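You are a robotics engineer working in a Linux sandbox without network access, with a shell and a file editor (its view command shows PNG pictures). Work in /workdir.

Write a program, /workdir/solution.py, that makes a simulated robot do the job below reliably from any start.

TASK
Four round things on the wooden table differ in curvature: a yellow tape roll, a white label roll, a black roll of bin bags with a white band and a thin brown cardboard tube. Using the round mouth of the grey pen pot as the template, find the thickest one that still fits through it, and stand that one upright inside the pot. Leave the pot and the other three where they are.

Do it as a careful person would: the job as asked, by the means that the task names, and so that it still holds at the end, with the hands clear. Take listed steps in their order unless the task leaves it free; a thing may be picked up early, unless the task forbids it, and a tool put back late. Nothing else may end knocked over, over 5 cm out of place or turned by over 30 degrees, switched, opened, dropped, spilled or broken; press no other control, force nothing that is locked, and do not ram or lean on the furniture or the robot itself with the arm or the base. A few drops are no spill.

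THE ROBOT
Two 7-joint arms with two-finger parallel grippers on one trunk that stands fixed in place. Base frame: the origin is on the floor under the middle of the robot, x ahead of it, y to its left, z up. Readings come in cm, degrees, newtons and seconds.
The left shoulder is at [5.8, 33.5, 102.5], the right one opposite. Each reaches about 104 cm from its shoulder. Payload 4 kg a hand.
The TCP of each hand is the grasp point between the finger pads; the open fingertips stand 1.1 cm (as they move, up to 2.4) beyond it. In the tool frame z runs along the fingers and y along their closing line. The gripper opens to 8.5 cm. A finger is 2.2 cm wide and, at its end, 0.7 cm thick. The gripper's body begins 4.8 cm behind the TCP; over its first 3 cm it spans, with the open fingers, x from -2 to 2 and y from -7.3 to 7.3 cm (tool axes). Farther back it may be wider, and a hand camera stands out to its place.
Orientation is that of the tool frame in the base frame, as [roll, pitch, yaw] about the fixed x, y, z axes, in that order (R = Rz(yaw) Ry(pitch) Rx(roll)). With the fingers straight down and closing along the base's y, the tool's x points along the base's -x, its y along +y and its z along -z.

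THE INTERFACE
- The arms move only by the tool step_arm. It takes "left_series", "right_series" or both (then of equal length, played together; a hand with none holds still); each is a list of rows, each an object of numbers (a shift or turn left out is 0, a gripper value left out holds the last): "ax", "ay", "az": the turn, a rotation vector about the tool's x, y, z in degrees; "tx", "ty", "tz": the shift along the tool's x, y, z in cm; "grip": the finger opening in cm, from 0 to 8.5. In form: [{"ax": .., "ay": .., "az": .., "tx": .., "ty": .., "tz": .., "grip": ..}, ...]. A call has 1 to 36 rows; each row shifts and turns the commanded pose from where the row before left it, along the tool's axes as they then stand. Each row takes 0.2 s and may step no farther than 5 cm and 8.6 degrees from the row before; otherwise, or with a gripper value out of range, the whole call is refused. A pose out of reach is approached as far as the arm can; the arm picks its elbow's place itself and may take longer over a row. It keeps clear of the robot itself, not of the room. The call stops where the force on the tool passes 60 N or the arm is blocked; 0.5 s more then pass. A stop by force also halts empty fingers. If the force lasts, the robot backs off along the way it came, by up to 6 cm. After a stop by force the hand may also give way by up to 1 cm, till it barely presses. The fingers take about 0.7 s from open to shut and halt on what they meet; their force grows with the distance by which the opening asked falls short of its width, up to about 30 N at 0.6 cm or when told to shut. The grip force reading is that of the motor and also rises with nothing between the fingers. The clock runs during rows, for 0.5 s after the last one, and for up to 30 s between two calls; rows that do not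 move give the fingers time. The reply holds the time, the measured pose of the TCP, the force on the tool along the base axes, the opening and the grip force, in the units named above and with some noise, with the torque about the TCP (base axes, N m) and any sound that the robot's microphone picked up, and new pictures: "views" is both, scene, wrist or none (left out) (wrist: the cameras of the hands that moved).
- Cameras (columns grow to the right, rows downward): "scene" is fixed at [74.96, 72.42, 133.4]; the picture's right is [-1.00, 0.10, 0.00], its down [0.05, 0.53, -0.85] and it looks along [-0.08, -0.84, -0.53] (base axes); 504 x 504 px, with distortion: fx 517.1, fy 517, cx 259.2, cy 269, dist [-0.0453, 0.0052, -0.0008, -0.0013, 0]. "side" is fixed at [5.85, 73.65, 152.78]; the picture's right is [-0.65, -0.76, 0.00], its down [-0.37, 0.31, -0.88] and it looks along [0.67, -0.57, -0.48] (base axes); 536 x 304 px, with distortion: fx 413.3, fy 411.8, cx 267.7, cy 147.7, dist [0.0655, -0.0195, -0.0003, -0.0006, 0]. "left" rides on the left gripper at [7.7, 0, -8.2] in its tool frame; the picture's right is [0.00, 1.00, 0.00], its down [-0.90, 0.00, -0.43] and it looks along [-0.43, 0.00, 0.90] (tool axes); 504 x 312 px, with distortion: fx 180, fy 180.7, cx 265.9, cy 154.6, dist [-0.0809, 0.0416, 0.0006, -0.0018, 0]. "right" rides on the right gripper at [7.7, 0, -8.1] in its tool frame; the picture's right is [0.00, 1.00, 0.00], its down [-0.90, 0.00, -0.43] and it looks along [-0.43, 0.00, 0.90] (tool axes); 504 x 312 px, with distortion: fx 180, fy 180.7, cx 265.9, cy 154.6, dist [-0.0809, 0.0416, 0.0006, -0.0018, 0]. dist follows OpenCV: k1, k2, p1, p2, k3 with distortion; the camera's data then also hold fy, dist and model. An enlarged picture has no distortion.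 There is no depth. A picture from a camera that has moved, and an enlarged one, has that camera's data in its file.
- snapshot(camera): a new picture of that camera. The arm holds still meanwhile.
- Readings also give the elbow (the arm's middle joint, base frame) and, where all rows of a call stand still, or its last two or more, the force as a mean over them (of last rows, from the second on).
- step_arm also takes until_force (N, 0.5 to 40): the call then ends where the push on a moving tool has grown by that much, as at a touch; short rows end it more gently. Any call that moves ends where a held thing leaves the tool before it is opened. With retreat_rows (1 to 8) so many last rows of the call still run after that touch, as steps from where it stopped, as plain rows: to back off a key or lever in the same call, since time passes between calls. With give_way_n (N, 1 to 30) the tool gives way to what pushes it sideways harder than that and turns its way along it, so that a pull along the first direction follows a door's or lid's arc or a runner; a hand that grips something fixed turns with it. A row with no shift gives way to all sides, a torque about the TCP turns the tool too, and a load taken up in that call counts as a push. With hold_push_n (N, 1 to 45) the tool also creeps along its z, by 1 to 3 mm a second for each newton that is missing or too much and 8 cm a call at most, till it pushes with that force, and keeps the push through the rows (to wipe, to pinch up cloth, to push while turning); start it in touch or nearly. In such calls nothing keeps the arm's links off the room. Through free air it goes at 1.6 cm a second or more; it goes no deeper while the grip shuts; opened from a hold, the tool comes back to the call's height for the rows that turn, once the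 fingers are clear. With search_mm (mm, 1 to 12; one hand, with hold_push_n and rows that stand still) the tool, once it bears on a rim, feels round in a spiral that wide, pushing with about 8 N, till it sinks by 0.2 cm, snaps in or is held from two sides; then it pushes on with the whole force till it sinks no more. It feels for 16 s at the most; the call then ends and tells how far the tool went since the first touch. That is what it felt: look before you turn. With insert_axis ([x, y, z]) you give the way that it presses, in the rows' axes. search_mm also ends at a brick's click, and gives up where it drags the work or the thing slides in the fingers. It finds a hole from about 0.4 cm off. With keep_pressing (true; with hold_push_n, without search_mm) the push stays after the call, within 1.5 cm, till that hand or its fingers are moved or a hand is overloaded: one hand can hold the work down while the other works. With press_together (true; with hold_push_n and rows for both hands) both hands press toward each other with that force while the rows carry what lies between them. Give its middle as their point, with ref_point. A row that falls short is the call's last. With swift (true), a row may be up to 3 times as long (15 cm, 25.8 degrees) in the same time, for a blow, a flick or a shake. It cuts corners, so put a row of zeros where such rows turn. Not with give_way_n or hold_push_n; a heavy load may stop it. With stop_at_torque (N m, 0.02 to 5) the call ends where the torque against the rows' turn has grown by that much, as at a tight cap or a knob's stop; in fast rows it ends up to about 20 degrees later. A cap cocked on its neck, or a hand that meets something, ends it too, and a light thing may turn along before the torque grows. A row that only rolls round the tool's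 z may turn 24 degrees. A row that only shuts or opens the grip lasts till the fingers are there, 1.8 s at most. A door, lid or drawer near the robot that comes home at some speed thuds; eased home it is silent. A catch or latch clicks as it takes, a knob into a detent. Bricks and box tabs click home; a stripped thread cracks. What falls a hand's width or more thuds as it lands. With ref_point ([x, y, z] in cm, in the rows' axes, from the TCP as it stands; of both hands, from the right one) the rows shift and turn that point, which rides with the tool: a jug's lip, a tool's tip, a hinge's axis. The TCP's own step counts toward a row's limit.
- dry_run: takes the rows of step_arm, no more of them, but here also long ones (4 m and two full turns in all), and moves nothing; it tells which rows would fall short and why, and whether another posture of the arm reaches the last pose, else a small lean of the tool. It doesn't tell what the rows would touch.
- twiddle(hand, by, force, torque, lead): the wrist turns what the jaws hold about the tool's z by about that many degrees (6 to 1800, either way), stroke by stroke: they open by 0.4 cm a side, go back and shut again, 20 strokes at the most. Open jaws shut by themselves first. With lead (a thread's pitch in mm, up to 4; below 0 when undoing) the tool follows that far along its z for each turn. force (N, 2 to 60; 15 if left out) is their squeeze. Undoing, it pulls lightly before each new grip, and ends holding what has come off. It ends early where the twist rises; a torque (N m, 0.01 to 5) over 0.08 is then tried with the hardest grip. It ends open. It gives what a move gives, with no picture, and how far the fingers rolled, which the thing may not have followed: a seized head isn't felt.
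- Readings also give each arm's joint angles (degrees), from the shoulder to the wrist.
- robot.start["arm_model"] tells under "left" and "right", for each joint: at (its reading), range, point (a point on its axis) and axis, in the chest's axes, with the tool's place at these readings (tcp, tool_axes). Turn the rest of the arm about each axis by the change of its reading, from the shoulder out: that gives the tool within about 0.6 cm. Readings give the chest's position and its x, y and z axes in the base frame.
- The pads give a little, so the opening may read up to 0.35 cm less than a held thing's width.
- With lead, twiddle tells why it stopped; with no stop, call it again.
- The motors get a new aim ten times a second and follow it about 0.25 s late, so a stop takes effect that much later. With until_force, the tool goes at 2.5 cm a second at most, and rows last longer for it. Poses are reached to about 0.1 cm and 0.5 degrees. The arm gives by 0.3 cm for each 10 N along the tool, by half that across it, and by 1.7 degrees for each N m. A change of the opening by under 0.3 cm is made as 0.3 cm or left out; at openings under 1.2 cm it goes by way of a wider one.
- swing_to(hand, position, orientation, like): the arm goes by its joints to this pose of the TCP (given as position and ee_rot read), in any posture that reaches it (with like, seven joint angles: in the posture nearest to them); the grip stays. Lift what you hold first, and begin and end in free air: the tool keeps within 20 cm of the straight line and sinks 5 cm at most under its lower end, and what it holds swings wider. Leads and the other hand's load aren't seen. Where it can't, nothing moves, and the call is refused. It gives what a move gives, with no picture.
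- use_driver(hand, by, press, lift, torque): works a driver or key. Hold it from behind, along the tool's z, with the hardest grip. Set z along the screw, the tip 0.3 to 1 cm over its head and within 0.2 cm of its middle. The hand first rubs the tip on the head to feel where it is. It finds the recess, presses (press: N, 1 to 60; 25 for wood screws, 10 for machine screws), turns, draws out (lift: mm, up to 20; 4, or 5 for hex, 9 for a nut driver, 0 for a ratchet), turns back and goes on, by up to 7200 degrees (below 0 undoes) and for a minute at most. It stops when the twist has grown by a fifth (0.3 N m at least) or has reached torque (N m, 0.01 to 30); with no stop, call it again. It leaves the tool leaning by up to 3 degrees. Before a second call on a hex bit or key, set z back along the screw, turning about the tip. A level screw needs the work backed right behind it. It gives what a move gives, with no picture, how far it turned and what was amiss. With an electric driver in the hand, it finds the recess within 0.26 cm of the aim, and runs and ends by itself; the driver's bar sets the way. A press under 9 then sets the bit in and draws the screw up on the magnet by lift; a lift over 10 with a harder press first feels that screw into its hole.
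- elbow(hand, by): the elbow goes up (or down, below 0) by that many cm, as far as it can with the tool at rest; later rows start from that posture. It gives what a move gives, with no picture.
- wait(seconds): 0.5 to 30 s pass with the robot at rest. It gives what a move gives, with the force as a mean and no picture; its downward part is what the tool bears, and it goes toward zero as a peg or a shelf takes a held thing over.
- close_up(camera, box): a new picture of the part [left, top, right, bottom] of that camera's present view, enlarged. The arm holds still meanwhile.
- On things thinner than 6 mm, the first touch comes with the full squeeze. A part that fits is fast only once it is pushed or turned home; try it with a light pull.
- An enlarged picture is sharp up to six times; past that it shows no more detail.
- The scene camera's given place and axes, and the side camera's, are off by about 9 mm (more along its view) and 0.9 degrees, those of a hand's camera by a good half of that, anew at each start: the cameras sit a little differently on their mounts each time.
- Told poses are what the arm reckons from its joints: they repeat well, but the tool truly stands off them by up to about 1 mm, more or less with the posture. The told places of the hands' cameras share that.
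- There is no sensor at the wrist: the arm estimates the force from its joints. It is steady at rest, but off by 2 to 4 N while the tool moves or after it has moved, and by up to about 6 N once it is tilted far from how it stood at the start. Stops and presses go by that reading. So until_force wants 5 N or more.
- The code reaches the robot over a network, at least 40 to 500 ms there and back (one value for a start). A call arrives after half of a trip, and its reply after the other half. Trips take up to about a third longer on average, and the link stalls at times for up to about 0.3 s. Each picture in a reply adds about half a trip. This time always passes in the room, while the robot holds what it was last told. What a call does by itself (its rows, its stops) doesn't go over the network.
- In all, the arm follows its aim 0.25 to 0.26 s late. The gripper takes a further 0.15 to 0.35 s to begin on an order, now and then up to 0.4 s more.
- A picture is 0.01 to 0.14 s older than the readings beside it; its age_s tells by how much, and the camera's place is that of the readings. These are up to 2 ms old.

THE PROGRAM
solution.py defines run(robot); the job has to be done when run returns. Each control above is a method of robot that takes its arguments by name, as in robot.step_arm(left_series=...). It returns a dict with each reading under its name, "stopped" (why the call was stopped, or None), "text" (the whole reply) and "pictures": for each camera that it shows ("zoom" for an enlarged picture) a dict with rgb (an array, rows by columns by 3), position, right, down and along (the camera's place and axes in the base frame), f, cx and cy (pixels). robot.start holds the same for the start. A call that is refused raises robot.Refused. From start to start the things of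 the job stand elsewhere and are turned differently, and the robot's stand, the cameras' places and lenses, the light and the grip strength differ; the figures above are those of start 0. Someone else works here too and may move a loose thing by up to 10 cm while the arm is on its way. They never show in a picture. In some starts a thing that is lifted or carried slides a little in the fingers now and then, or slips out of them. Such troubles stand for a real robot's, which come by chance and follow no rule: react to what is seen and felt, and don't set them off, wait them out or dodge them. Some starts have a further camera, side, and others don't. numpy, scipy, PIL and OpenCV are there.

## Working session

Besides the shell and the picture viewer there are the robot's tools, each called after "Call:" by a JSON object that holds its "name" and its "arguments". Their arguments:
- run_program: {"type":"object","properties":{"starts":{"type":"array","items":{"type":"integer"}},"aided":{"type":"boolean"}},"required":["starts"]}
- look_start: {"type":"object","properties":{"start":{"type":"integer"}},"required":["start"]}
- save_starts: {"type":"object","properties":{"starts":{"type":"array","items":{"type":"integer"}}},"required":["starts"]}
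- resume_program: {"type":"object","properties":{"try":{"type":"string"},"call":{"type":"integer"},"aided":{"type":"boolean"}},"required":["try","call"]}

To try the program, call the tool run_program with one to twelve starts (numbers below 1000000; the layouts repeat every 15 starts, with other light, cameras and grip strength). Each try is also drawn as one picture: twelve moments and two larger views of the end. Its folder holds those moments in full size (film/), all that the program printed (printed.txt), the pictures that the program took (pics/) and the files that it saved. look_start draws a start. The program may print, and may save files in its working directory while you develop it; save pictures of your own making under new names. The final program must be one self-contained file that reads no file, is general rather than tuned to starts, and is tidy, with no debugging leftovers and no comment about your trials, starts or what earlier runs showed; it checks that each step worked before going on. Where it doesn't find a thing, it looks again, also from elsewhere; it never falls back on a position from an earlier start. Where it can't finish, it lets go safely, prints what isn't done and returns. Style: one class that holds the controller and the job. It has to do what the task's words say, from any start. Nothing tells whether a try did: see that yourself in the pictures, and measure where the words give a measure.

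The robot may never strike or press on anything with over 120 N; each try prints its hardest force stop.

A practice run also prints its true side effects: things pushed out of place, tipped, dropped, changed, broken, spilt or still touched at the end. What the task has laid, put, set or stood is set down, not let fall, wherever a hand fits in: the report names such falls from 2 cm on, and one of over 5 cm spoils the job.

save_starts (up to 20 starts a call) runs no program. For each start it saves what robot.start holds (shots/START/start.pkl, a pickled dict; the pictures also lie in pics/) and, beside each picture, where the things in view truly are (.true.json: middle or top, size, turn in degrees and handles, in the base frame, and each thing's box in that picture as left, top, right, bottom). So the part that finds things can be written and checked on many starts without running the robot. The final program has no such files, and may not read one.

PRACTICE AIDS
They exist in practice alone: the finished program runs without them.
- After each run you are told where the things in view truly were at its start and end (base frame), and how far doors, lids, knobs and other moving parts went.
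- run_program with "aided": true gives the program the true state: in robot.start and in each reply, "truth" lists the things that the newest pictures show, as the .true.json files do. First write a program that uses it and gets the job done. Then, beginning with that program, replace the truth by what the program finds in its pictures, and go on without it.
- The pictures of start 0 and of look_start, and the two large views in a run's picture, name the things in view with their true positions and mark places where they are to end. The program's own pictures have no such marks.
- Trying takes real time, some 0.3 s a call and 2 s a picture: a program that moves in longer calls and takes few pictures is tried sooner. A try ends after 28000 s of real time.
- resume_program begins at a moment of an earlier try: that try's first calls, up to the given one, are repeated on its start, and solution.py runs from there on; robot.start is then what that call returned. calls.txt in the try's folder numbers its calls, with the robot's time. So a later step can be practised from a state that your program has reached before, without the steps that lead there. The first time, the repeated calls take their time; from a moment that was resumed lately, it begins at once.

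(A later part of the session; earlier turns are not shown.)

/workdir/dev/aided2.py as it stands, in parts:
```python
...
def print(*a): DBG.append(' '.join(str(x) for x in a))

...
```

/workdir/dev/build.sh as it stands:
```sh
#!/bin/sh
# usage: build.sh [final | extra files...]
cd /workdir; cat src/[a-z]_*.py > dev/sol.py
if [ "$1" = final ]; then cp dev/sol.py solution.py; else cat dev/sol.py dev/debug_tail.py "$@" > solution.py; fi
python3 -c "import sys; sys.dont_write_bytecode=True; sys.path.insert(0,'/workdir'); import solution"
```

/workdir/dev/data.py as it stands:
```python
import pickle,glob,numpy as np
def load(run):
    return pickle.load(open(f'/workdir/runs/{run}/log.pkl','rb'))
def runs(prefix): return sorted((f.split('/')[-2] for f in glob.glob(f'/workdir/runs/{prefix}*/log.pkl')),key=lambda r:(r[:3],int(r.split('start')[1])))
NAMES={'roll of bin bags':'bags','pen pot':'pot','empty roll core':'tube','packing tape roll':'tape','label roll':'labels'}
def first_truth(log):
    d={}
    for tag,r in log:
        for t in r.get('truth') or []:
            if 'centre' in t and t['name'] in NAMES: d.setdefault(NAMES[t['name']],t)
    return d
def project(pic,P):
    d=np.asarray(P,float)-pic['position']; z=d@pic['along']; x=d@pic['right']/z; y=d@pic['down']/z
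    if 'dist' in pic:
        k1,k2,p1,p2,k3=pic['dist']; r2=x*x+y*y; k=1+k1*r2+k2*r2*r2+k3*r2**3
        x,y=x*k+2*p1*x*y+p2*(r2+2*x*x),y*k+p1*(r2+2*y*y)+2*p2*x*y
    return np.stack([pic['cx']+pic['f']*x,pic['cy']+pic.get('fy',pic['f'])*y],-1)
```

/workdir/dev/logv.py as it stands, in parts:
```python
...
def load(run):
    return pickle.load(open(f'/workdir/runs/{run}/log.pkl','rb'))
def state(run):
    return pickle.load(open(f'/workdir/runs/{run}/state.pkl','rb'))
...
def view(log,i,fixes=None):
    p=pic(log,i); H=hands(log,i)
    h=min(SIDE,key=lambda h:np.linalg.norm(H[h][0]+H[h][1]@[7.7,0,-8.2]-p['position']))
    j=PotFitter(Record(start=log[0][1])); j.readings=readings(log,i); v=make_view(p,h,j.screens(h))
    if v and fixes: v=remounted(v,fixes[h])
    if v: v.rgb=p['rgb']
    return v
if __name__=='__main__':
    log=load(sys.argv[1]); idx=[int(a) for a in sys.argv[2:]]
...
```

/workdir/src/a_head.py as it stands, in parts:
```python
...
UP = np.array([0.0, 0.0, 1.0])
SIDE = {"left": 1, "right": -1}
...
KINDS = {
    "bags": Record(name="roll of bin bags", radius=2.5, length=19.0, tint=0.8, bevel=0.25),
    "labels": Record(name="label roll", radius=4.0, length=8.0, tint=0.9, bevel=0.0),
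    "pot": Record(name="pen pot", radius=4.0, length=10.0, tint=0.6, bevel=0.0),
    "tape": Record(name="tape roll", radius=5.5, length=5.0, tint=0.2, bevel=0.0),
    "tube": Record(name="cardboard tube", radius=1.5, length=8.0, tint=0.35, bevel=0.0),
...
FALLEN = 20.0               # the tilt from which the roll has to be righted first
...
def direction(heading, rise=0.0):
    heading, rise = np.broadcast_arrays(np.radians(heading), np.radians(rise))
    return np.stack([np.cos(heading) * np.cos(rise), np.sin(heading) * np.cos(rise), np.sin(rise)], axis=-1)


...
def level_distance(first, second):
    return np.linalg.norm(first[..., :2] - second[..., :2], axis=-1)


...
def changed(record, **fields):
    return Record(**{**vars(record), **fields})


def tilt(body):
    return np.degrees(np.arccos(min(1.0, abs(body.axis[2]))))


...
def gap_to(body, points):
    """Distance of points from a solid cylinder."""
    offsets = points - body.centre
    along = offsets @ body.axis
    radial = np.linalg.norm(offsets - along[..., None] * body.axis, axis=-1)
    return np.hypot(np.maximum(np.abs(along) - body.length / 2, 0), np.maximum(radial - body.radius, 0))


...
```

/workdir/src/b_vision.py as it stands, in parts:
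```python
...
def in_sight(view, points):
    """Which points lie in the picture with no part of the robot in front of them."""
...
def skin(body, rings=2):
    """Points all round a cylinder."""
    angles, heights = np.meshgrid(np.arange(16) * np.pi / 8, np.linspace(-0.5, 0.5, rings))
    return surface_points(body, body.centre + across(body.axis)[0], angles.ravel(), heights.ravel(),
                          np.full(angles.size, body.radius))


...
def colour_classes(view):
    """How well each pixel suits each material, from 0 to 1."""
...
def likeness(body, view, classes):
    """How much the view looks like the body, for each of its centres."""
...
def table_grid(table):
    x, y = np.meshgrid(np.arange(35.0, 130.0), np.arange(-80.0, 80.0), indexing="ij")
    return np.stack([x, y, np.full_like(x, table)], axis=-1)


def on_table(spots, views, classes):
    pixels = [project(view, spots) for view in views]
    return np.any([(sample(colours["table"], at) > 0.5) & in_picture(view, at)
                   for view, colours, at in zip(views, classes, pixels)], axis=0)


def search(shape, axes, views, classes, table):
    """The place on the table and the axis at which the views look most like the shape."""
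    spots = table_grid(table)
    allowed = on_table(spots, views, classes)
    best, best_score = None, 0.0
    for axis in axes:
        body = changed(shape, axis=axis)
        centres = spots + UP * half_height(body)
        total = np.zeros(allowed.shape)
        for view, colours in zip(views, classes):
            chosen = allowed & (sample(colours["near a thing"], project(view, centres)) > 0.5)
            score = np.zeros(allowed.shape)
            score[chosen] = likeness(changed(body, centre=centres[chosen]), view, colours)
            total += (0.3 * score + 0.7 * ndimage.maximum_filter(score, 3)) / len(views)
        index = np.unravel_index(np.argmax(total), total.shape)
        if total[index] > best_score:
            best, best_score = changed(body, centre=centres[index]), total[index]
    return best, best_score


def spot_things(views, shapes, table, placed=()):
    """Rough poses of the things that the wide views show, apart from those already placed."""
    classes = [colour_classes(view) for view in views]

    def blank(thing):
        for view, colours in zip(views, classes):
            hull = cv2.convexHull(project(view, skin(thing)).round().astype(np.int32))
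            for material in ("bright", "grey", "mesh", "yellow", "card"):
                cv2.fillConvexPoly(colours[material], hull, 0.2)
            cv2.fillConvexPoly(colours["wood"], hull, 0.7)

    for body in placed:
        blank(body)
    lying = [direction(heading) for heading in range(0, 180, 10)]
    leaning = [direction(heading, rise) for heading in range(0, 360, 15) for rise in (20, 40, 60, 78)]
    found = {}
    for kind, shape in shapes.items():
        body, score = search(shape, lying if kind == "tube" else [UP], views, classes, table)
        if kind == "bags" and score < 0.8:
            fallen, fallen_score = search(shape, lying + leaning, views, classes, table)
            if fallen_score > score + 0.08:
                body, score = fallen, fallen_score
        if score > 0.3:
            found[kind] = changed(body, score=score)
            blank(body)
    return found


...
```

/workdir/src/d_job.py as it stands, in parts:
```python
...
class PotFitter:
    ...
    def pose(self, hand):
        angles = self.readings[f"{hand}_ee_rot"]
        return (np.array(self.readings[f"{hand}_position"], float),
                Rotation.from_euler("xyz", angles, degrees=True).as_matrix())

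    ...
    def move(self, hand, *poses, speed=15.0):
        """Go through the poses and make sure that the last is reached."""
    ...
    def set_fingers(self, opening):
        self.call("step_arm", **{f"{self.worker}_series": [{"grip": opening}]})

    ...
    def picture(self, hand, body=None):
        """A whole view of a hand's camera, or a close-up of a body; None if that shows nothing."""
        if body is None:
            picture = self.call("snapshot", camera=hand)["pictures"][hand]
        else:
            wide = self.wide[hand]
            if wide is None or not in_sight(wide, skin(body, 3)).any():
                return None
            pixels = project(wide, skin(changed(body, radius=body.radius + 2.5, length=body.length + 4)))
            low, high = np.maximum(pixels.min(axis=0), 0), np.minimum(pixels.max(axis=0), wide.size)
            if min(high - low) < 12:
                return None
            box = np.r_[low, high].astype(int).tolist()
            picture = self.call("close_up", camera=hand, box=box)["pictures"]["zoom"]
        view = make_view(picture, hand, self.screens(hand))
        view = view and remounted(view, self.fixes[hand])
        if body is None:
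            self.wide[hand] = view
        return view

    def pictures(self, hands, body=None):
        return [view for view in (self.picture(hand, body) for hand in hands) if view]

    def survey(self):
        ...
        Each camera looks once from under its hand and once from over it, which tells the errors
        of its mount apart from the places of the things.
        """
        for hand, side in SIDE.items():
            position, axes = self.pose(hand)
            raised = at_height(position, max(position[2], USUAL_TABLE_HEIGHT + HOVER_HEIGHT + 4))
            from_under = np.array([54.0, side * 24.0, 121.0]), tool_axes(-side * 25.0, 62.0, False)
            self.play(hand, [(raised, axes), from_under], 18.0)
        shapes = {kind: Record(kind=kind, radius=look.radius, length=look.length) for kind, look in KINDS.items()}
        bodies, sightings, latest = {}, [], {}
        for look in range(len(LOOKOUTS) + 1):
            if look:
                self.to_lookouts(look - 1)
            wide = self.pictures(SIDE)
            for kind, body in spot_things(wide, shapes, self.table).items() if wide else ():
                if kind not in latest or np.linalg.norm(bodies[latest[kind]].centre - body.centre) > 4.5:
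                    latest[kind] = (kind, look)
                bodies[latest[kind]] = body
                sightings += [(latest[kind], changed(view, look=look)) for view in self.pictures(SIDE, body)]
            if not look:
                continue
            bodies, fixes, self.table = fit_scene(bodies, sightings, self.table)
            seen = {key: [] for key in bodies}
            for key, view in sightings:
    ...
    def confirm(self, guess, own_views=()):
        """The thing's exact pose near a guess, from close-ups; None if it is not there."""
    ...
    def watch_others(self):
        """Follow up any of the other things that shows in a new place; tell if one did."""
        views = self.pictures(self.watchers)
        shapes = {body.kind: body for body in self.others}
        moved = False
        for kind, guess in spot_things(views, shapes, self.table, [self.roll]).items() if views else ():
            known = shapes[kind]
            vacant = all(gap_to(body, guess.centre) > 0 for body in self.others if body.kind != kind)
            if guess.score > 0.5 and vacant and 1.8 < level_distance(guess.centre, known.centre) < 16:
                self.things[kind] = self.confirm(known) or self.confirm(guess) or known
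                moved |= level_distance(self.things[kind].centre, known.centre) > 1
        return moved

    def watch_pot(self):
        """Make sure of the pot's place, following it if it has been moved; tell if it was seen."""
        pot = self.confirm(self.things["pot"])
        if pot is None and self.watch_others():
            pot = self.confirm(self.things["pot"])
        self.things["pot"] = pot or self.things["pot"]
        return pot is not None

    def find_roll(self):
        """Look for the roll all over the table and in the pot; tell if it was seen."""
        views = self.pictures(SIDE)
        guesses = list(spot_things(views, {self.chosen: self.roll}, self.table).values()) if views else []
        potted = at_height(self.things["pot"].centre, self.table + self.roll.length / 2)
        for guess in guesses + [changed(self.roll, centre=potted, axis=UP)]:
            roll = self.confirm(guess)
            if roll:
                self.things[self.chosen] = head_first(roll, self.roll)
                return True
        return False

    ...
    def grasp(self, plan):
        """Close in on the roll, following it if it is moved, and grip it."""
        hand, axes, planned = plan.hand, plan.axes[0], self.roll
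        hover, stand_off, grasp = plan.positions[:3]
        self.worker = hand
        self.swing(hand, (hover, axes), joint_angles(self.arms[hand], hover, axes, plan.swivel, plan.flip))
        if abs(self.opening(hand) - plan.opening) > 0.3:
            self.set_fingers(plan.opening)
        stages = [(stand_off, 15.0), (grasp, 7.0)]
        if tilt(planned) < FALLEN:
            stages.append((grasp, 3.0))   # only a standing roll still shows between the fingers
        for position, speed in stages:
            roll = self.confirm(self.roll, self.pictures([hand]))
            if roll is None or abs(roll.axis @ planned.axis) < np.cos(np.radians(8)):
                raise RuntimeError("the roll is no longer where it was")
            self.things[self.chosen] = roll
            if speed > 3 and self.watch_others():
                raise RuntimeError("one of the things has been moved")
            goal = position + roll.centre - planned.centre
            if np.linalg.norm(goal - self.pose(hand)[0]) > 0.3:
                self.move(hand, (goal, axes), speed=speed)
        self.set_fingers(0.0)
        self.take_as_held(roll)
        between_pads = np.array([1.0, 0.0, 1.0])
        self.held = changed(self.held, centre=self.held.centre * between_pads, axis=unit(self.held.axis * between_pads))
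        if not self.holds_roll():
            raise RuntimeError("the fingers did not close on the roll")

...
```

View /workdir/dev/t.png

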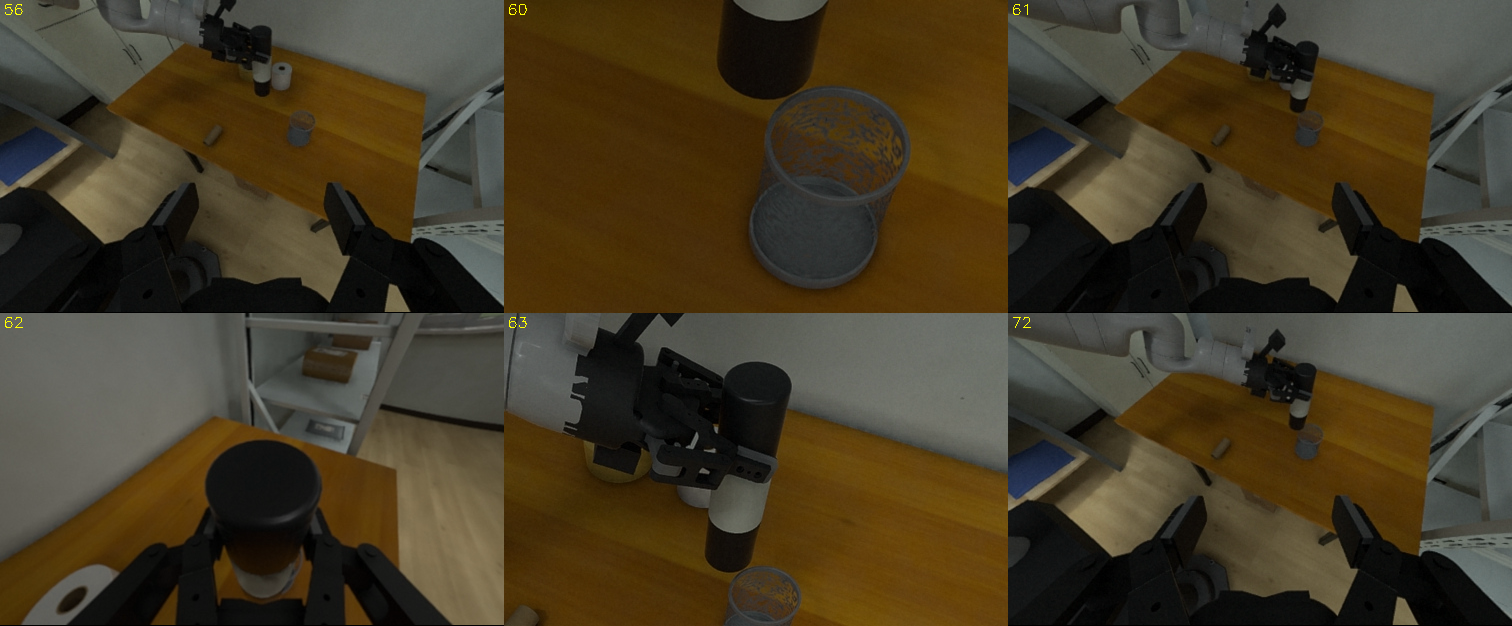

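```bash
cd /workdir && python3 - <<'E'
p='src/b_vision.py'; s=open(p).read()
s=s.replace('''def search(shape, axes, views, classes, table):
    """The place on the table and the axis at which the views look most like the shape."""
    spots = table_grid(table)
    allowed = on_table(spots, views, classes)
''','''def search(shape, axes, views, classes, table, stray):
    """The place on the table and the axis at which the views look most like the shape."""
    spots = table_grid(table)
    allowed = on_table(spots, views, classes)
    if stray:
        allowed &= level_distance(spots, shape.centre) < stray
''')
s=s.replace('''            score[chosen] = likeness(changed(body, centre=centres[chosen]), view, colours)
''','''            score[chosen] = likeness(changed(body, centre=centres[chosen]), view, colours)
            score[chosen] *= in_sight(view, centres[chosen])
''')
s=s.replace('''def spot_things(views, shapes, table, placed=()):
    """Rough poses of the things that the wide views show, apart from those already placed."""
    classes = [colour_classes(view) for view in views]
''','''def spot_things(views, shapes, table, placed=(), stray=None):
    """Rough poses of the things that the wide views show, apart from those already placed.

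    With `stray`, a thing is sought only that far from where it was.
    """
    if not views:
        return []
    classes = [colour_classes(view) for view in views]
''')
s=s.replace('''    found = {}
    for kind, shape in shapes.items():
        body, score = search(shape, lying if kind == "tube" else [UP], views, classes, table)
        if kind == "bags" and score < 0.8:
            fallen, fallen_score = search(shape, lying + leaning, views, classes, table)
''','''    found = []
    for shape in shapes:
        body, score = search(shape, lying if shape.kind == "tube" else [UP], views, classes, table, stray)
        if shape.kind == "bags" and score < 0.8:
            fallen, fallen_score = search(shape, lying + leaning, views, classes, table, stray)
''')
s=s.replace("            found[kind] = changed(body, score=score)\n","            found.append(changed(body, score=score))\n")
open(p,'w').write(s)

p='src/d_job.py'; s=open(p).read()
s=s.replace('''        shapes = {kind: Record(kind=kind, radius=look.radius, length=look.length) for kind, look in KINDS.items()}
''','''        shapes = [Record(kind=kind, radius=usual.radius, length=usual.length) for kind, usual in KINDS.items()]
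''')
s=s.replace('''            wide = self.pictures(SIDE)
            for kind, body in spot_things(wide, shapes, self.table).items() if wide else ():
                if kind not in latest''','''            for body in spot_things(self.pictures(SIDE), shapes, self.table):
                kind = body.kind
                if kind not in latest''')
old=s[s.index("        views = self.pictures(self.watchers)\n        shapes = "):s.index("    def watch_pot(self):")]
new='''        views = self.pictures(self.watchers)
        moved = False
        for known in sorted(self.others, key=lambda body: body.kind != "pot"):
            rest = [body for body in self.others if body is not known]
            for guess in spot_things(views, [known], self.table, [self.roll, *rest], stray=16.0):
                vacant = all(gap_to(body, guess.centre) > 0 for body in rest)
                if vacant and guess.score > 0.4 and level_distance(guess.centre, known.centre) > 1.8:
                    self.things[known.kind] = self.confirm(known) or self.confirm(guess) or known
                    moved |= level_distance(self.things[known.kind].centre, known.centre) > 1
        return moved

'''
s=s.replace(old,new)
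s=s.replace('''        views = self.pictures(SIDE)
        guesses = list(spot_things(views, {self.chosen: self.roll}, self.table).values()) if views else []
''','''        guesses = spot_things(self.pictures(SIDE), [self.roll], self.table)
''')
old=s[s.index("        stages = [(stand_off, 15.0)"):s.index("        self.set_fingers(0.0)")]
new='''        stages = [(stand_off, 15.0), ((stand_off + grasp) / 2, 7.0), (grasp, 7.0)]
        if tilt(planned) < FALLEN:
            stages.append((grasp, 3.0))   # only a standing roll still shows between the fingers
        for position, speed in stages:
            roll = self.confirm(self.roll, self.pictures([hand]))
            if (roll is None or np.linalg.norm(roll.centre - planned.centre) > 1.5
                    or abs(roll.axis @ planned.axis) < np.cos(np.radians(8))):
                raise RuntimeError("the roll is no longer where it was")
            self.things[self.chosen] = roll
            if self.watch_others():
                raise RuntimeError("one of the things has been moved")
            goal = position + roll.centre - planned.centre
            if np.linalg.norm(goal - self.pose(hand)[0]) > 0.3:
                self.move(hand, (goal, axes), speed=speed)
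'''
s=s.replace(old,new)
s=s.replace('"""Close in on the roll, following it if it is moved, and grip it."""','"""Close in on the roll in stages, with a look before each, and grip it."""')
open(p,'w').write(s)
E
dev/build.sh && cat > dev/t_others.py <<'E'
import sys; pre=sys.argv[1:]; sys.argv=['x']
from logv import *
import data
from multiprocessing import Pool
def one(run):
    rng=np.random.default_rng(0); out=[]
    log=load(run); st=state(run); th=st['things']; roll=th['bags']
    for i,(c,r) in enumerate(log):
        for t in r.get('truth') or []:
            if t['name']=='roll of bin bags' and 'centre' in t: roll=changed(roll,centre=np.array(t['centre']))
        if c!='snapshot' or i<31: continue
        v=view(log,i,st['fixes'])
        if v is None or v.position[2]<125: continue
        for k,b in th.items():
            if k=='bags': continue
            rest=[roll]+[x for kk,x in th.items() if kk not in (k,'bags')]
            known=changed(b,centre=b.centre+rng.uniform(0,10)*direction(rng.uniform(0,360)))
            g=spot_things([v],[known],st['table'],rest,16.0)
            vis=in_sight(v,skin(b,3)).mean()
            out.append((run,i,k,vis,g[0].score if g else 0,level_distance(g[0].centre,b.centre) if g else -1))
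    return out
if __name__=='__main__':
    R=sum(Pool(6).map(one,sum((data.runs(p) for p in pre),[])),[])
    for k in ('pot','labels','tape','tube'):
        A=np.array([r[3:] for r in R if r[2]==k]); full=A[A[:,0]>0.9]
        print(k,len(A),'visible',len(full),'score pct',np.percentile(full[:,1],[0,2,10,50]).round(2),'found',np.mean((full[:,1]>0.4)&(full[:,2]<3)).round(3),
              'false guesses',np.sum((A[:,1]>0.4)&(A[:,2]>3)),'near',np.sum((A[:,1]>0.4)&(A[:,2]>1.8)&(A[:,2]<=3)))
    for r in R:
        if r[4]>0.4 and r[5]>3: print(r)
E
cd dev && time python3 t_others.py 007 012 2>&1 | cut -c1-170 | head -50
```

```text
pot 352 visible 282 score pct [0.51 0.6  0.65 0.99] found 0.996 false guesses 28 near 4
labels 352 visible 312 score pct [0.68 0.69 0.77 0.86] found 1.0 false guesses 19 near 1
tape 352 visible 314 score pct [0.52 0.6  0.83 0.9 ] found 1.0 false guesses 7 near 13
tube 352 visible 326 score pct [0.95 0.98 1.01 1.01] found 1.0 false guesses 14 near 0
('007_start2', 60, 'labels', np.float64(0.041666666666666664), np.float64(0.4271125793457031), np.float64(4.467947261842987))
('007_start3', 38, 'tube', np.float64(0.0), np.float64(0.7338594794273375), np.float64(17.228900690649954))
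('007_start3', 46, 'pot', np.float64(0.0), np.float64(0.44205859303474426), np.float64(11.728753190569359))
('007_start3', 48, 'labels', np.float64(0.0), np.float64(0.4181880354881286), np.float64(17.64784206332029))
('007_start4', 88, 'pot', np.float64(0.16666666666666666), np.float64(0.5449284911155701), np.float64(22.787546133052192))
('007_start7', 54, 'tape', np.float64(0.5), np.float64(0.458009272813797), np.float64(13.216074716019845))
('007_start7', 88, 'pot', np.float64(0.14583333333333334), np.float64(0.48842716217041016), np.float64(17.425743877243857))
('007_start8', 39, 'pot', np.float64(0.10416666666666667), np.float64(0.4984906911849975), np.float64(18.420444942923755))
('007_start8', 69, 'pot', np.float64(0.020833333333333332), np.float64(0.48307913541793823), np.float64(13.596357958963539))
('007_start8', 73, 'tube', np.float64(0.16666666666666666), np.float64(0.7212400436401367), np.float64(4.333172420899649))
('007_start8', 99, 'pot', np.float64(0.0), np.float64(0.515045166015625), np.float64(13.95505243545788))
('007_start8', 103, 'tube', np.float64(0.14583333333333334), np.float64(0.7777878642082214), np.float64(22.160442697659676))
('007_start8', 129, 'pot', np.float64(0.0), np.float64(0.4705505967140198), np.float64(13.95505243545788))
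('007_start8', 133, 'tube', np.float64(0.14583333333333334), np.float64(0.6955140233039856), np.float64(4.333172420899649))
('007_start8', 142, 'labels', np.float64(0.22916666666666666), np.float64(0.5082181692123413), np.float64(4.693276969847034))
('007_start8', 206, 'pot', np.float64(0.16666666666666666), np.float64(0.5132766366004944), np.float64(20.67997738321493))
('007_start10', 38, 'tube', np.float64(0.14583333333333334), np.float64(0.8275390267372131), np.float64(15.27992292429826))
('007_start10', 46, 'tube', np.float64(0.0), np.float64(0.4889209568500519), np.float64(13.086761931531873))
('007_start10', 50, 'pot', np.float64(0.20833333333333334), np.float64(0.5264949202537537), np.float64(4.793019329750457))
('007_start10', 54, 'pot', np.float64(0.0), np.float64(0.44963473081588745), np.float64(19.668501940396688))
('007_start11', 38, 'pot', np.float64(0.0625), np.float64(0.43964853882789606), np.float64(16.490856446051414))
('007_start11', 69, 'pot', np.float64(0.10416666666666667), np.float64(0.4494665563106537), np.float64(13.004039261304083))
('007_start11', 77, 'tube', np.float64(0.125), np.float64(0.6991302371025085), np.float64(12.657743776766452))
('007_start11', 81, 'labels', np.float64(0.16666666666666666), np.float64(0.48507988452911377), np.float64(5.441054629618918))
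('007_start13', 34, 'labels', np.float64(0.10416666666666667), np.float64(0.4639814496040344), np.float64(16.018834520477725))
('007_start13', 46, 'labels', np.float64(0.25), np.float64(0.4634668827056885), np.float64(5.020078692908165))
('007_start13', 68, 'pot', np.float64(0.4166666666666667), np.float64(0.7234792709350586), np.float64(3.038976116322988))
('007_start13', 80, 'labels', np.float64(0.10416666666666667), np.float64(0.4286348819732666), np.float64(12.491240482262628))
('007_start17', 54, 'tape', np.float64(0.3958333333333333), np.float64(0.43801030516624445), np.float64(13.192763795034487))
('007_start17', 88, 'pot', np.float64(0.14583333333333334), np.float64(0.5027033090591431), np.float64(9.866001310927546))
('012_start166', 34, 'labels', np.float64(0.5), np.float64(0.5091925263404846), np.float64(5.68481383776609))
('012_start166', 34, 'tube', np.float64(0.10416666666666667), np.float64(0.7013542056083679), np.float64(4.821972496720696))
('012_start166', 39, 'pot', np.float64(0.041666666666666664), np.float64(0.49829831719398493), np.float64(23.62204596010983))
('012_start166', 39, 'tube', np.float64(0.125), np.float64(0.7743112444877623), np.float64(18.88510447569528))
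('012_start166', 47, 'tube', np.float64(0.3333333333333333), np.float64(0.8887959718704223), np.float64(3.5596084918904203))
('012_start166', 53, 'labels', np.float64(0.0), np.float64(0.41057252883911133), np.float64(18.946747139993008))
('012_start167', 58, 'tape', np.float64(0.4375), np.float64(0.6302182674407959), np.float64(3.006222590727668))
('012_start167', 60, 'labels', np.float64(0.0625), np.float64(0.43496549129486084), np.float64(5.835715657571134))
('012_start168', 45, 'pot', np.float64(0.3125), np.float64(0.6652742624282837), np.float64(4.352596029709628))
('012_start168', 47, 'labels', np.float64(0.0), np.float64(0.4489258527755737), np.float64(19.037938665628268))
('012_start169', 58, 'tape', np.float64(0.4583333333333333), np.float64(0.47658762335777277), np.float64(4.852723056919969))
('012_start171', 33, 'labels', np.float64(0.1875), np.float64(0.4639929533004761), np.float64(17.795970496268794))
('012_start171', 57, 'pot', np.float64(0.3541666666666667), np.float64(0.5869324207305908), np.float64(3.6782621086195935))
('012_start171', 67, 'pot', np.float64(0.08333333333333333), np.float64(0.46637216210365295), np.float64(13.689896365609178))
('012_start171', 67, 'tape', np.float64(0.5), np.float64(0.46757516264915466), np.float64(3.3915061853572976))
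('012_start171', 72, 'pot', np.float64(0.3333333333333333), np.float64(0.59877610206604), np.float64(4.532379094154305))
real	0m27.844s
user	0m50.984s
sys	0m2.898s
```

```bash
cd /workdir && sed -i 's/guess.score > 0.4 and/guess.score > 0.5 and/' src/d_job.py && cat > dev/falses.py <<'E'
import sys,re,numpy as np; sys.path.insert(0,'/workdir/dev')
from data import *
for r in sum((runs(p) for p in sys.argv[1:]),[]):
    L=open(f'/workdir/runs/{r}/dbg.txt').read().splitlines()
    sv=[l for l in L if l.startswith('< survey')]
    if not sv: continue
    th={k:np.array(v.split(),float) for k,v in re.findall(r'<(\w+) \[([^\]]*)\]',sv[0])}
    guess=None; top=[]
    for l in L:
        m=re.match(r'([<>]) confirm <(\w+) \[([^\]]*)\]',l)
        if m and m[1]=='>': guess=(m[2],np.array(m[3].split(),float))
        if m and m[1]=='<' and m[2]!='bags' and np.linalg.norm(np.array(m[3].split(),float)-th[m[2]])>0.7: print(r,th[m[2]],l[:120])
        m=re.match(r'< confirm None agree \[([^\]]+)\]',l)
        if m and guess[0]!='bags' and np.linalg.norm(guess[1]-th[guess[0]])>5: top.append(max(map(float,m[1].split())))
    print(r,'rejected guesses',sorted(top)[-3:])
E
dev/build.sh dev/x_move.py
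```

```text
(no output)
```

Call:
{"name": "run_program", "arguments": {"starts": [167,168,172,173,178,179,180,181,182,183,184,185], "aided": true}}

```text
start 167: the program ran to its end; ended at 115 s after 100 calls; force stops 0; side effects: none; picture: runs/013_start167/film.png
truly, at the start (base frame, cm): roll of bin bags middle [92.3, 14.1, 84.9], turned 141.0 degrees; pen pot top [74.8, -30.5, 75.8], turned -40.0 degrees; pen pot middle [74.8, -30.5, 80.3], turned -40.0 degrees; empty roll core middle [67.6, 0.7, 77.0], turned -90.0 degrees
truly, at the end (base frame, cm): roll of bin bags middle [74.8, -30.5, 85.3], turned 102.0 degrees; pen pot top [74.8, -30.5, 75.8], turned -40.0 degrees
The mouth is 7.5 cm wide; the roll of bin bags 5.1, the label roll 8.2, the tape roll 10.7, the cardboard tube 3.1.
The thickest that fits is the roll of bin bags.
phantom bags [-3.9  3.2  0. ] 0
Setback: the roll is no longer where it was.
Done: the roll of bin bags stands upright in the pot.

start 168: the program ran to its end; ended at 136 s after 99 calls; force stops 0; side effects: none; picture: runs/013_start168/film.png
truly, at the start (base frame, cm): roll of bin bags middle [76.9, 20.1, 84.9], turned 173.0 degrees; pen pot top [80.4, 9.5, 75.8], turned -174.0 degrees; empty roll core middle [62.8, 3.4, 77.0], turned -85.0 degrees
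truly, at the end (base frame, cm): roll of bin bags middle [80.4, 9.6, 85.3], turned 174.0 degrees; pen pot top [80.4, 9.5, 75.8], turned -174.0 degrees
The mouth is 7.6 cm wide; the roll of bin bags 5.2, the label roll 8.3, the tape roll 10.8, the cardboard tube 3.1.
The thickest that fits is the roll of bin bags.
phantom bags [-5.   3.6  0. ] 1
Setback: the roll is no longer where it was.
Done: the roll of bin bags stands upright in the pot.

start 172: the program ran to its end; ended at 148 s after 94 calls; force stops 0; side effects: none; picture: runs/013_start172/film.png
truly, at the start (base frame, cm): roll of bin bags middle [84.8, 28.7, 84.9], turned 130.0 degrees; pen pot top [80.2, -22.4, 75.8], turned -166.0 degrees; pen pot middle [80.2, -22.4, 80.3], turned -166.0 degrees; empty roll core middle [63.7, 3.8, 77.0], turned -85.0 degrees
truly, at the end (base frame, cm): roll of bin bags middle [80.4, -22.5, 85.3], turned 105.0 degrees; pen pot top [80.2, -22.4, 75.8], turned -166.0 degrees
The mouth is 7.6 cm wide; the roll of bin bags 5.1, the label roll 8.1, the tape roll 10.7, the cardboard tube 3.0.
The thickest that fits is the roll of bin bags.
phantom pot [-0.9  4.8  0. ] over
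Done: the roll of bin bags stands upright in the pot.

start 173: the program ran to its end; ended at 258 s after 214 calls; force stops 0; side effects: none; picture: runs/013_start173/film.png
truly, at the start (base frame, cm): roll of bin bags middle [75.5, 26.7, 84.9], turned 161.0 degrees; pen pot top [85.2, -26.4, 75.8], turned 165.0 degrees; empty roll core middle [68.1, -6.0, 77.0], turned -93.0 degrees
truly, at the end (base frame, cm): roll of bin bags middle [85.4, -26.5, 85.3], turned 130.0 degrees; pen pot top [85.2, -26.4, 75.8], turned 165.0 degrees
The mouth is 7.6 cm wide; the roll of bin bags 5.2, the label roll 8.2, the tape roll 10.8, the cardboard tube 3.0.
The thickest that fits is the roll of bin bags.
phantom bags [-4.9  0.4  0. ] 2
Setback: the roll is no longer where it was.
Setback: the roll has slid down in the fingers.
Setback: the roll has slid down in the fingers.
Setback: the roll has slid down in the fingers.
Done: the roll of bin bags stands upright in the pot.

start 178: the program ran to its end; ended at 247 s after 165 calls; force stops 0; side effects: none; picture: runs/013_start178/film.png
truly, at the start (base frame, cm): roll of bin bags middle [89.8, 14.8, 84.9], turned -163.0 degrees; pen pot top [89.7, -39.3, 75.8], turned 96.0 degrees; empty roll core middle [70.7, -5.9, 77.0], turned -96.0 degrees
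truly, at the end (base frame, cm): roll of bin bags middle [89.8, -39.5, 85.3], turned -164.0 degrees; pen pot top [89.7, -39.3, 75.8], turned 96.0 degrees
The mouth is 7.6 cm wide; the roll of bin bags 5.2, the label roll 8.2, the tape roll 10.8, the cardboard tube 3.1.
The thickest that fits is the roll of bin bags.
phantom bags [-8.3  4.8  0. ] 0
Setback: the roll is no longer where it was.
Setback: the roll slipped out of the fingers.
Done: the roll of bin bags stands upright in the pot.

start 179: the program ran to its end; ended at 127 s after 92 calls; force stops 0; side effects: none; picture: runs/013_start179/film.png
truly, at the start (base frame, cm): roll of bin bags middle [76.6, -15.8, 84.9], turned 114.0 degrees; pen pot top [70.3, -28.8, 75.8], turned 48.0 degrees; empty roll core middle [63.0, -1.7, 77.0], turned -91.0 degrees; pen pot middle [70.3, -28.8, 80.3], turned 48.0 degrees
truly, at the end (base frame, cm): roll of bin bags middle [70.3, -28.6, 85.3], turned 111.0 degrees; pen pot top [70.3, -28.8, 75.8], turned 48.0 degrees
The mouth is 7.5 cm wide; the roll of bin bags 5.2, the label roll 8.2, the tape roll 10.7, the cardboard tube 3.0.
The thickest that fits is the roll of bin bags.
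phantom bags [6.9 1.4 0. ] 0
Setback: the roll is no longer where it was.
Done: the roll of bin bags stands upright in the pot.

start 180: the program ran to its end; ended at 798 s after 800 calls; force stops 0; side effects: none; picture: runs/013_start180/film.png
truly, at the start (base frame, cm): roll of bin bags middle [97.1, -4.0, 84.9], turned 26.0 degrees; pen pot top [91.7, 16.6, 75.8], turned 88.0 degrees; empty roll core middle [70.5, 5.1, 77.0], turned -88.0 degrees
truly, at the end (base frame, cm): roll of bin bags middle [87.8, 7.0, 84.9], turned 24.0 degrees; pen pot top [91.7, 16.6, 75.8], turned 88.0 degrees
The mouth is 7.6 cm wide; the roll of bin bags 5.1, the label roll 8.2, the tape roll 10.8, the cardboard tube 3.1.
The thickest that fits is the roll of bin bags.
phantom pot [ 3.2 -8.2  0. ] lifted
Setback: the left hand fell short of its pose.
Setback: the roll slipped out of the fingers.
Setback: the roll slipped out of the fingers.
Setback: one of the things has been moved.
Setback: one of the things has been moved.
Setback: one of the things has been moved.
Setback: one of the things has been moved.
Setback: one of the things has been moved.
Setback: one of the things has been moved.
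Setback: one of the things has been moved.
Setback: one of the things has been moved.
Setback: one of the things has been moved.
Setback: one of the things has been moved.
Setback: one of the things has been moved.
Setback: one of the things has been moved.
Setback: one of the things has been moved.
Setback: one of the things has been moved.
Setback: one of the things has been moved.
Setback: one of the things has been moved.
Setback: one of the things has been moved.
Setback: one of the things has been moved.
Setback: one of the things has been moved.
Setback: one of the things has been moved.
Setback: one of the things has been moved.
Setback: one of the things has been moved.
Not done: nothing has been stood in the pot.

start 181: the program ran to its end; ended at 128 s after 99 calls; force stops 0; side effects: none; picture: runs/013_start181/film.png
truly, at the start (base frame, cm): roll of bin bags middle [68.8, 31.9, 84.9], turned -42.0 degrees; pen pot top [82.0, -11.3, 75.8], turned 46.0 degrees; empty roll core middle [70.2, 4.0, 77.0], turned -88.0 degrees; pen pot middle [82.0, -11.3, 80.3], turned 46.0 degrees
truly, at the end (base frame, cm): roll of bin bags middle [82.2, -11.1, 85.3], turned -46.0 degrees; pen pot top [82.0, -11.3, 75.8], turned 46.0 degrees
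The mouth is 7.6 cm wide; the roll of bin bags 5.2, the label roll 8.2, the tape roll 10.8, the cardboard tube 3.1.
The thickest that fits is the roll of bin bags.
phantom bags [ 7.4 -3.7  0. ] 0
Setback: the roll is no longer where it was.
Done: the roll of bin bags stands upright in the pot.

start 182: the program ran to its end; ended at 122 s after 110 calls; force stops 0; side effects: none; picture: runs/013_start182/film.png
truly, at the start (base frame, cm): roll of bin bags middle [92.3, 14.1, 84.9], turned 142.0 degrees; pen pot top [74.8, -30.5, 75.8], turned -40.0 degrees; pen pot middle [74.8, -30.5, 80.3], turned -40.0 degrees; empty roll core middle [67.6, 0.7, 77.0], turned -90.0 degrees
truly, at the end (base frame, cm): roll of bin bags middle [74.8, -30.6, 85.3], turned 102.0 degrees; pen pot top [74.8, -30.5, 75.8], turned -40.0 degrees
The mouth is 7.6 cm wide; the roll of bin bags 5.1, the label roll 8.2, the tape roll 10.8, the cardboard tube 3.0.
The thickest that fits is the roll of bin bags.
phantom bags [-8.5  5.   0. ] 2
Setback: the roll is no longer where it was.
Done: the roll of bin bags stands upright in the pot.

start 183: the program ran to its end; ended at 139 s after 80 calls; force stops 0; side effects: none; picture: runs/013_start183/film.png
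truly, at the start (base frame, cm): roll of bin bags middle [76.9, 20.1, 84.9], turned 173.0 degrees; pen pot top [80.4, 9.5, 75.8], turned -174.0 degrees; empty roll core middle [62.8, 3.4, 77.0], turned -85.0 degrees; pen pot middle [80.4, 9.5, 80.3], turned -174.0 degrees
truly, at the end (base frame, cm): roll of bin bags middle [80.4, 9.3, 85.3], turned 173.0 degrees; pen pot top [80.4, 9.5, 75.8], turned -174.0 degrees
The mouth is 7.5 cm wide; the roll of bin bags 5.2, the label roll 8.2, the tape roll 10.7, the cardboard tube 3.1.
The thickest that fits is the roll of bin bags.
phantom pot [-4.  -0.2  0. ] over
Done: the roll of bin bags stands upright in the pot.

start 184: the program ran to its end; ended at 216 s after 133 calls; force stops 0; side effects: none; picture: runs/013_start184/film.png
truly, at the start (base frame, cm): roll of bin bags middle [74.6, 34.0, 84.9], turned -80.0 degrees; pen pot top [80.3, -12.6, 75.8], turned 96.0 degrees; empty roll core middle [65.1, 1.2, 77.0], turned -87.0 degrees; pen pot middle [80.3, -12.6, 80.3], turned 96.0 degrees
truly, at the end (base frame, cm): roll of bin bags middle [80.6, -12.4, 85.3], turned -92.0 degrees; pen pot top [80.3, -12.6, 75.8], turned 96.0 degrees
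The mouth is 7.5 cm wide; the roll of bin bags 5.2, the label roll 8.1, the tape roll 10.7, the cardboard tube 3.0.
The thickest that fits is the roll of bin bags.
phantom bags [-3.1  1.5  0. ] 0
Setback: the roll is no longer where it was.
Setback: the roll has slid down in the fingers.
Done: the roll of bin bags stands upright in the pot.

start 185: the program ran to its end; ended at 94 s after 81 calls; force stops 0; side effects: none; picture: runs/013_start185/film.png
truly, at the start (base frame, cm): roll of bin bags middle [93.6, 31.7, 84.9], turned 121.0 degrees; pen pot top [88.5, 14.0, 75.8], turned -128.0 degrees; empty roll core middle [64.7, 5.4, 77.0], turned -85.0 degrees
truly, at the end (base frame, cm): roll of bin bags middle [88.4, 13.9, 85.3], turned 115.0 degrees; pen pot top [88.5, 14.0, 75.8], turned -128.0 degrees
The mouth is 7.6 cm wide; the roll of bin bags 5.2, the label roll 8.2, the tape roll 10.8, the cardboard tube 3.0.
The thickest that fits is the roll of bin bags.
phantom pot [-8.9  0.5  0. ] carry
Done: the roll of bin bags stands upright in the pot.
```

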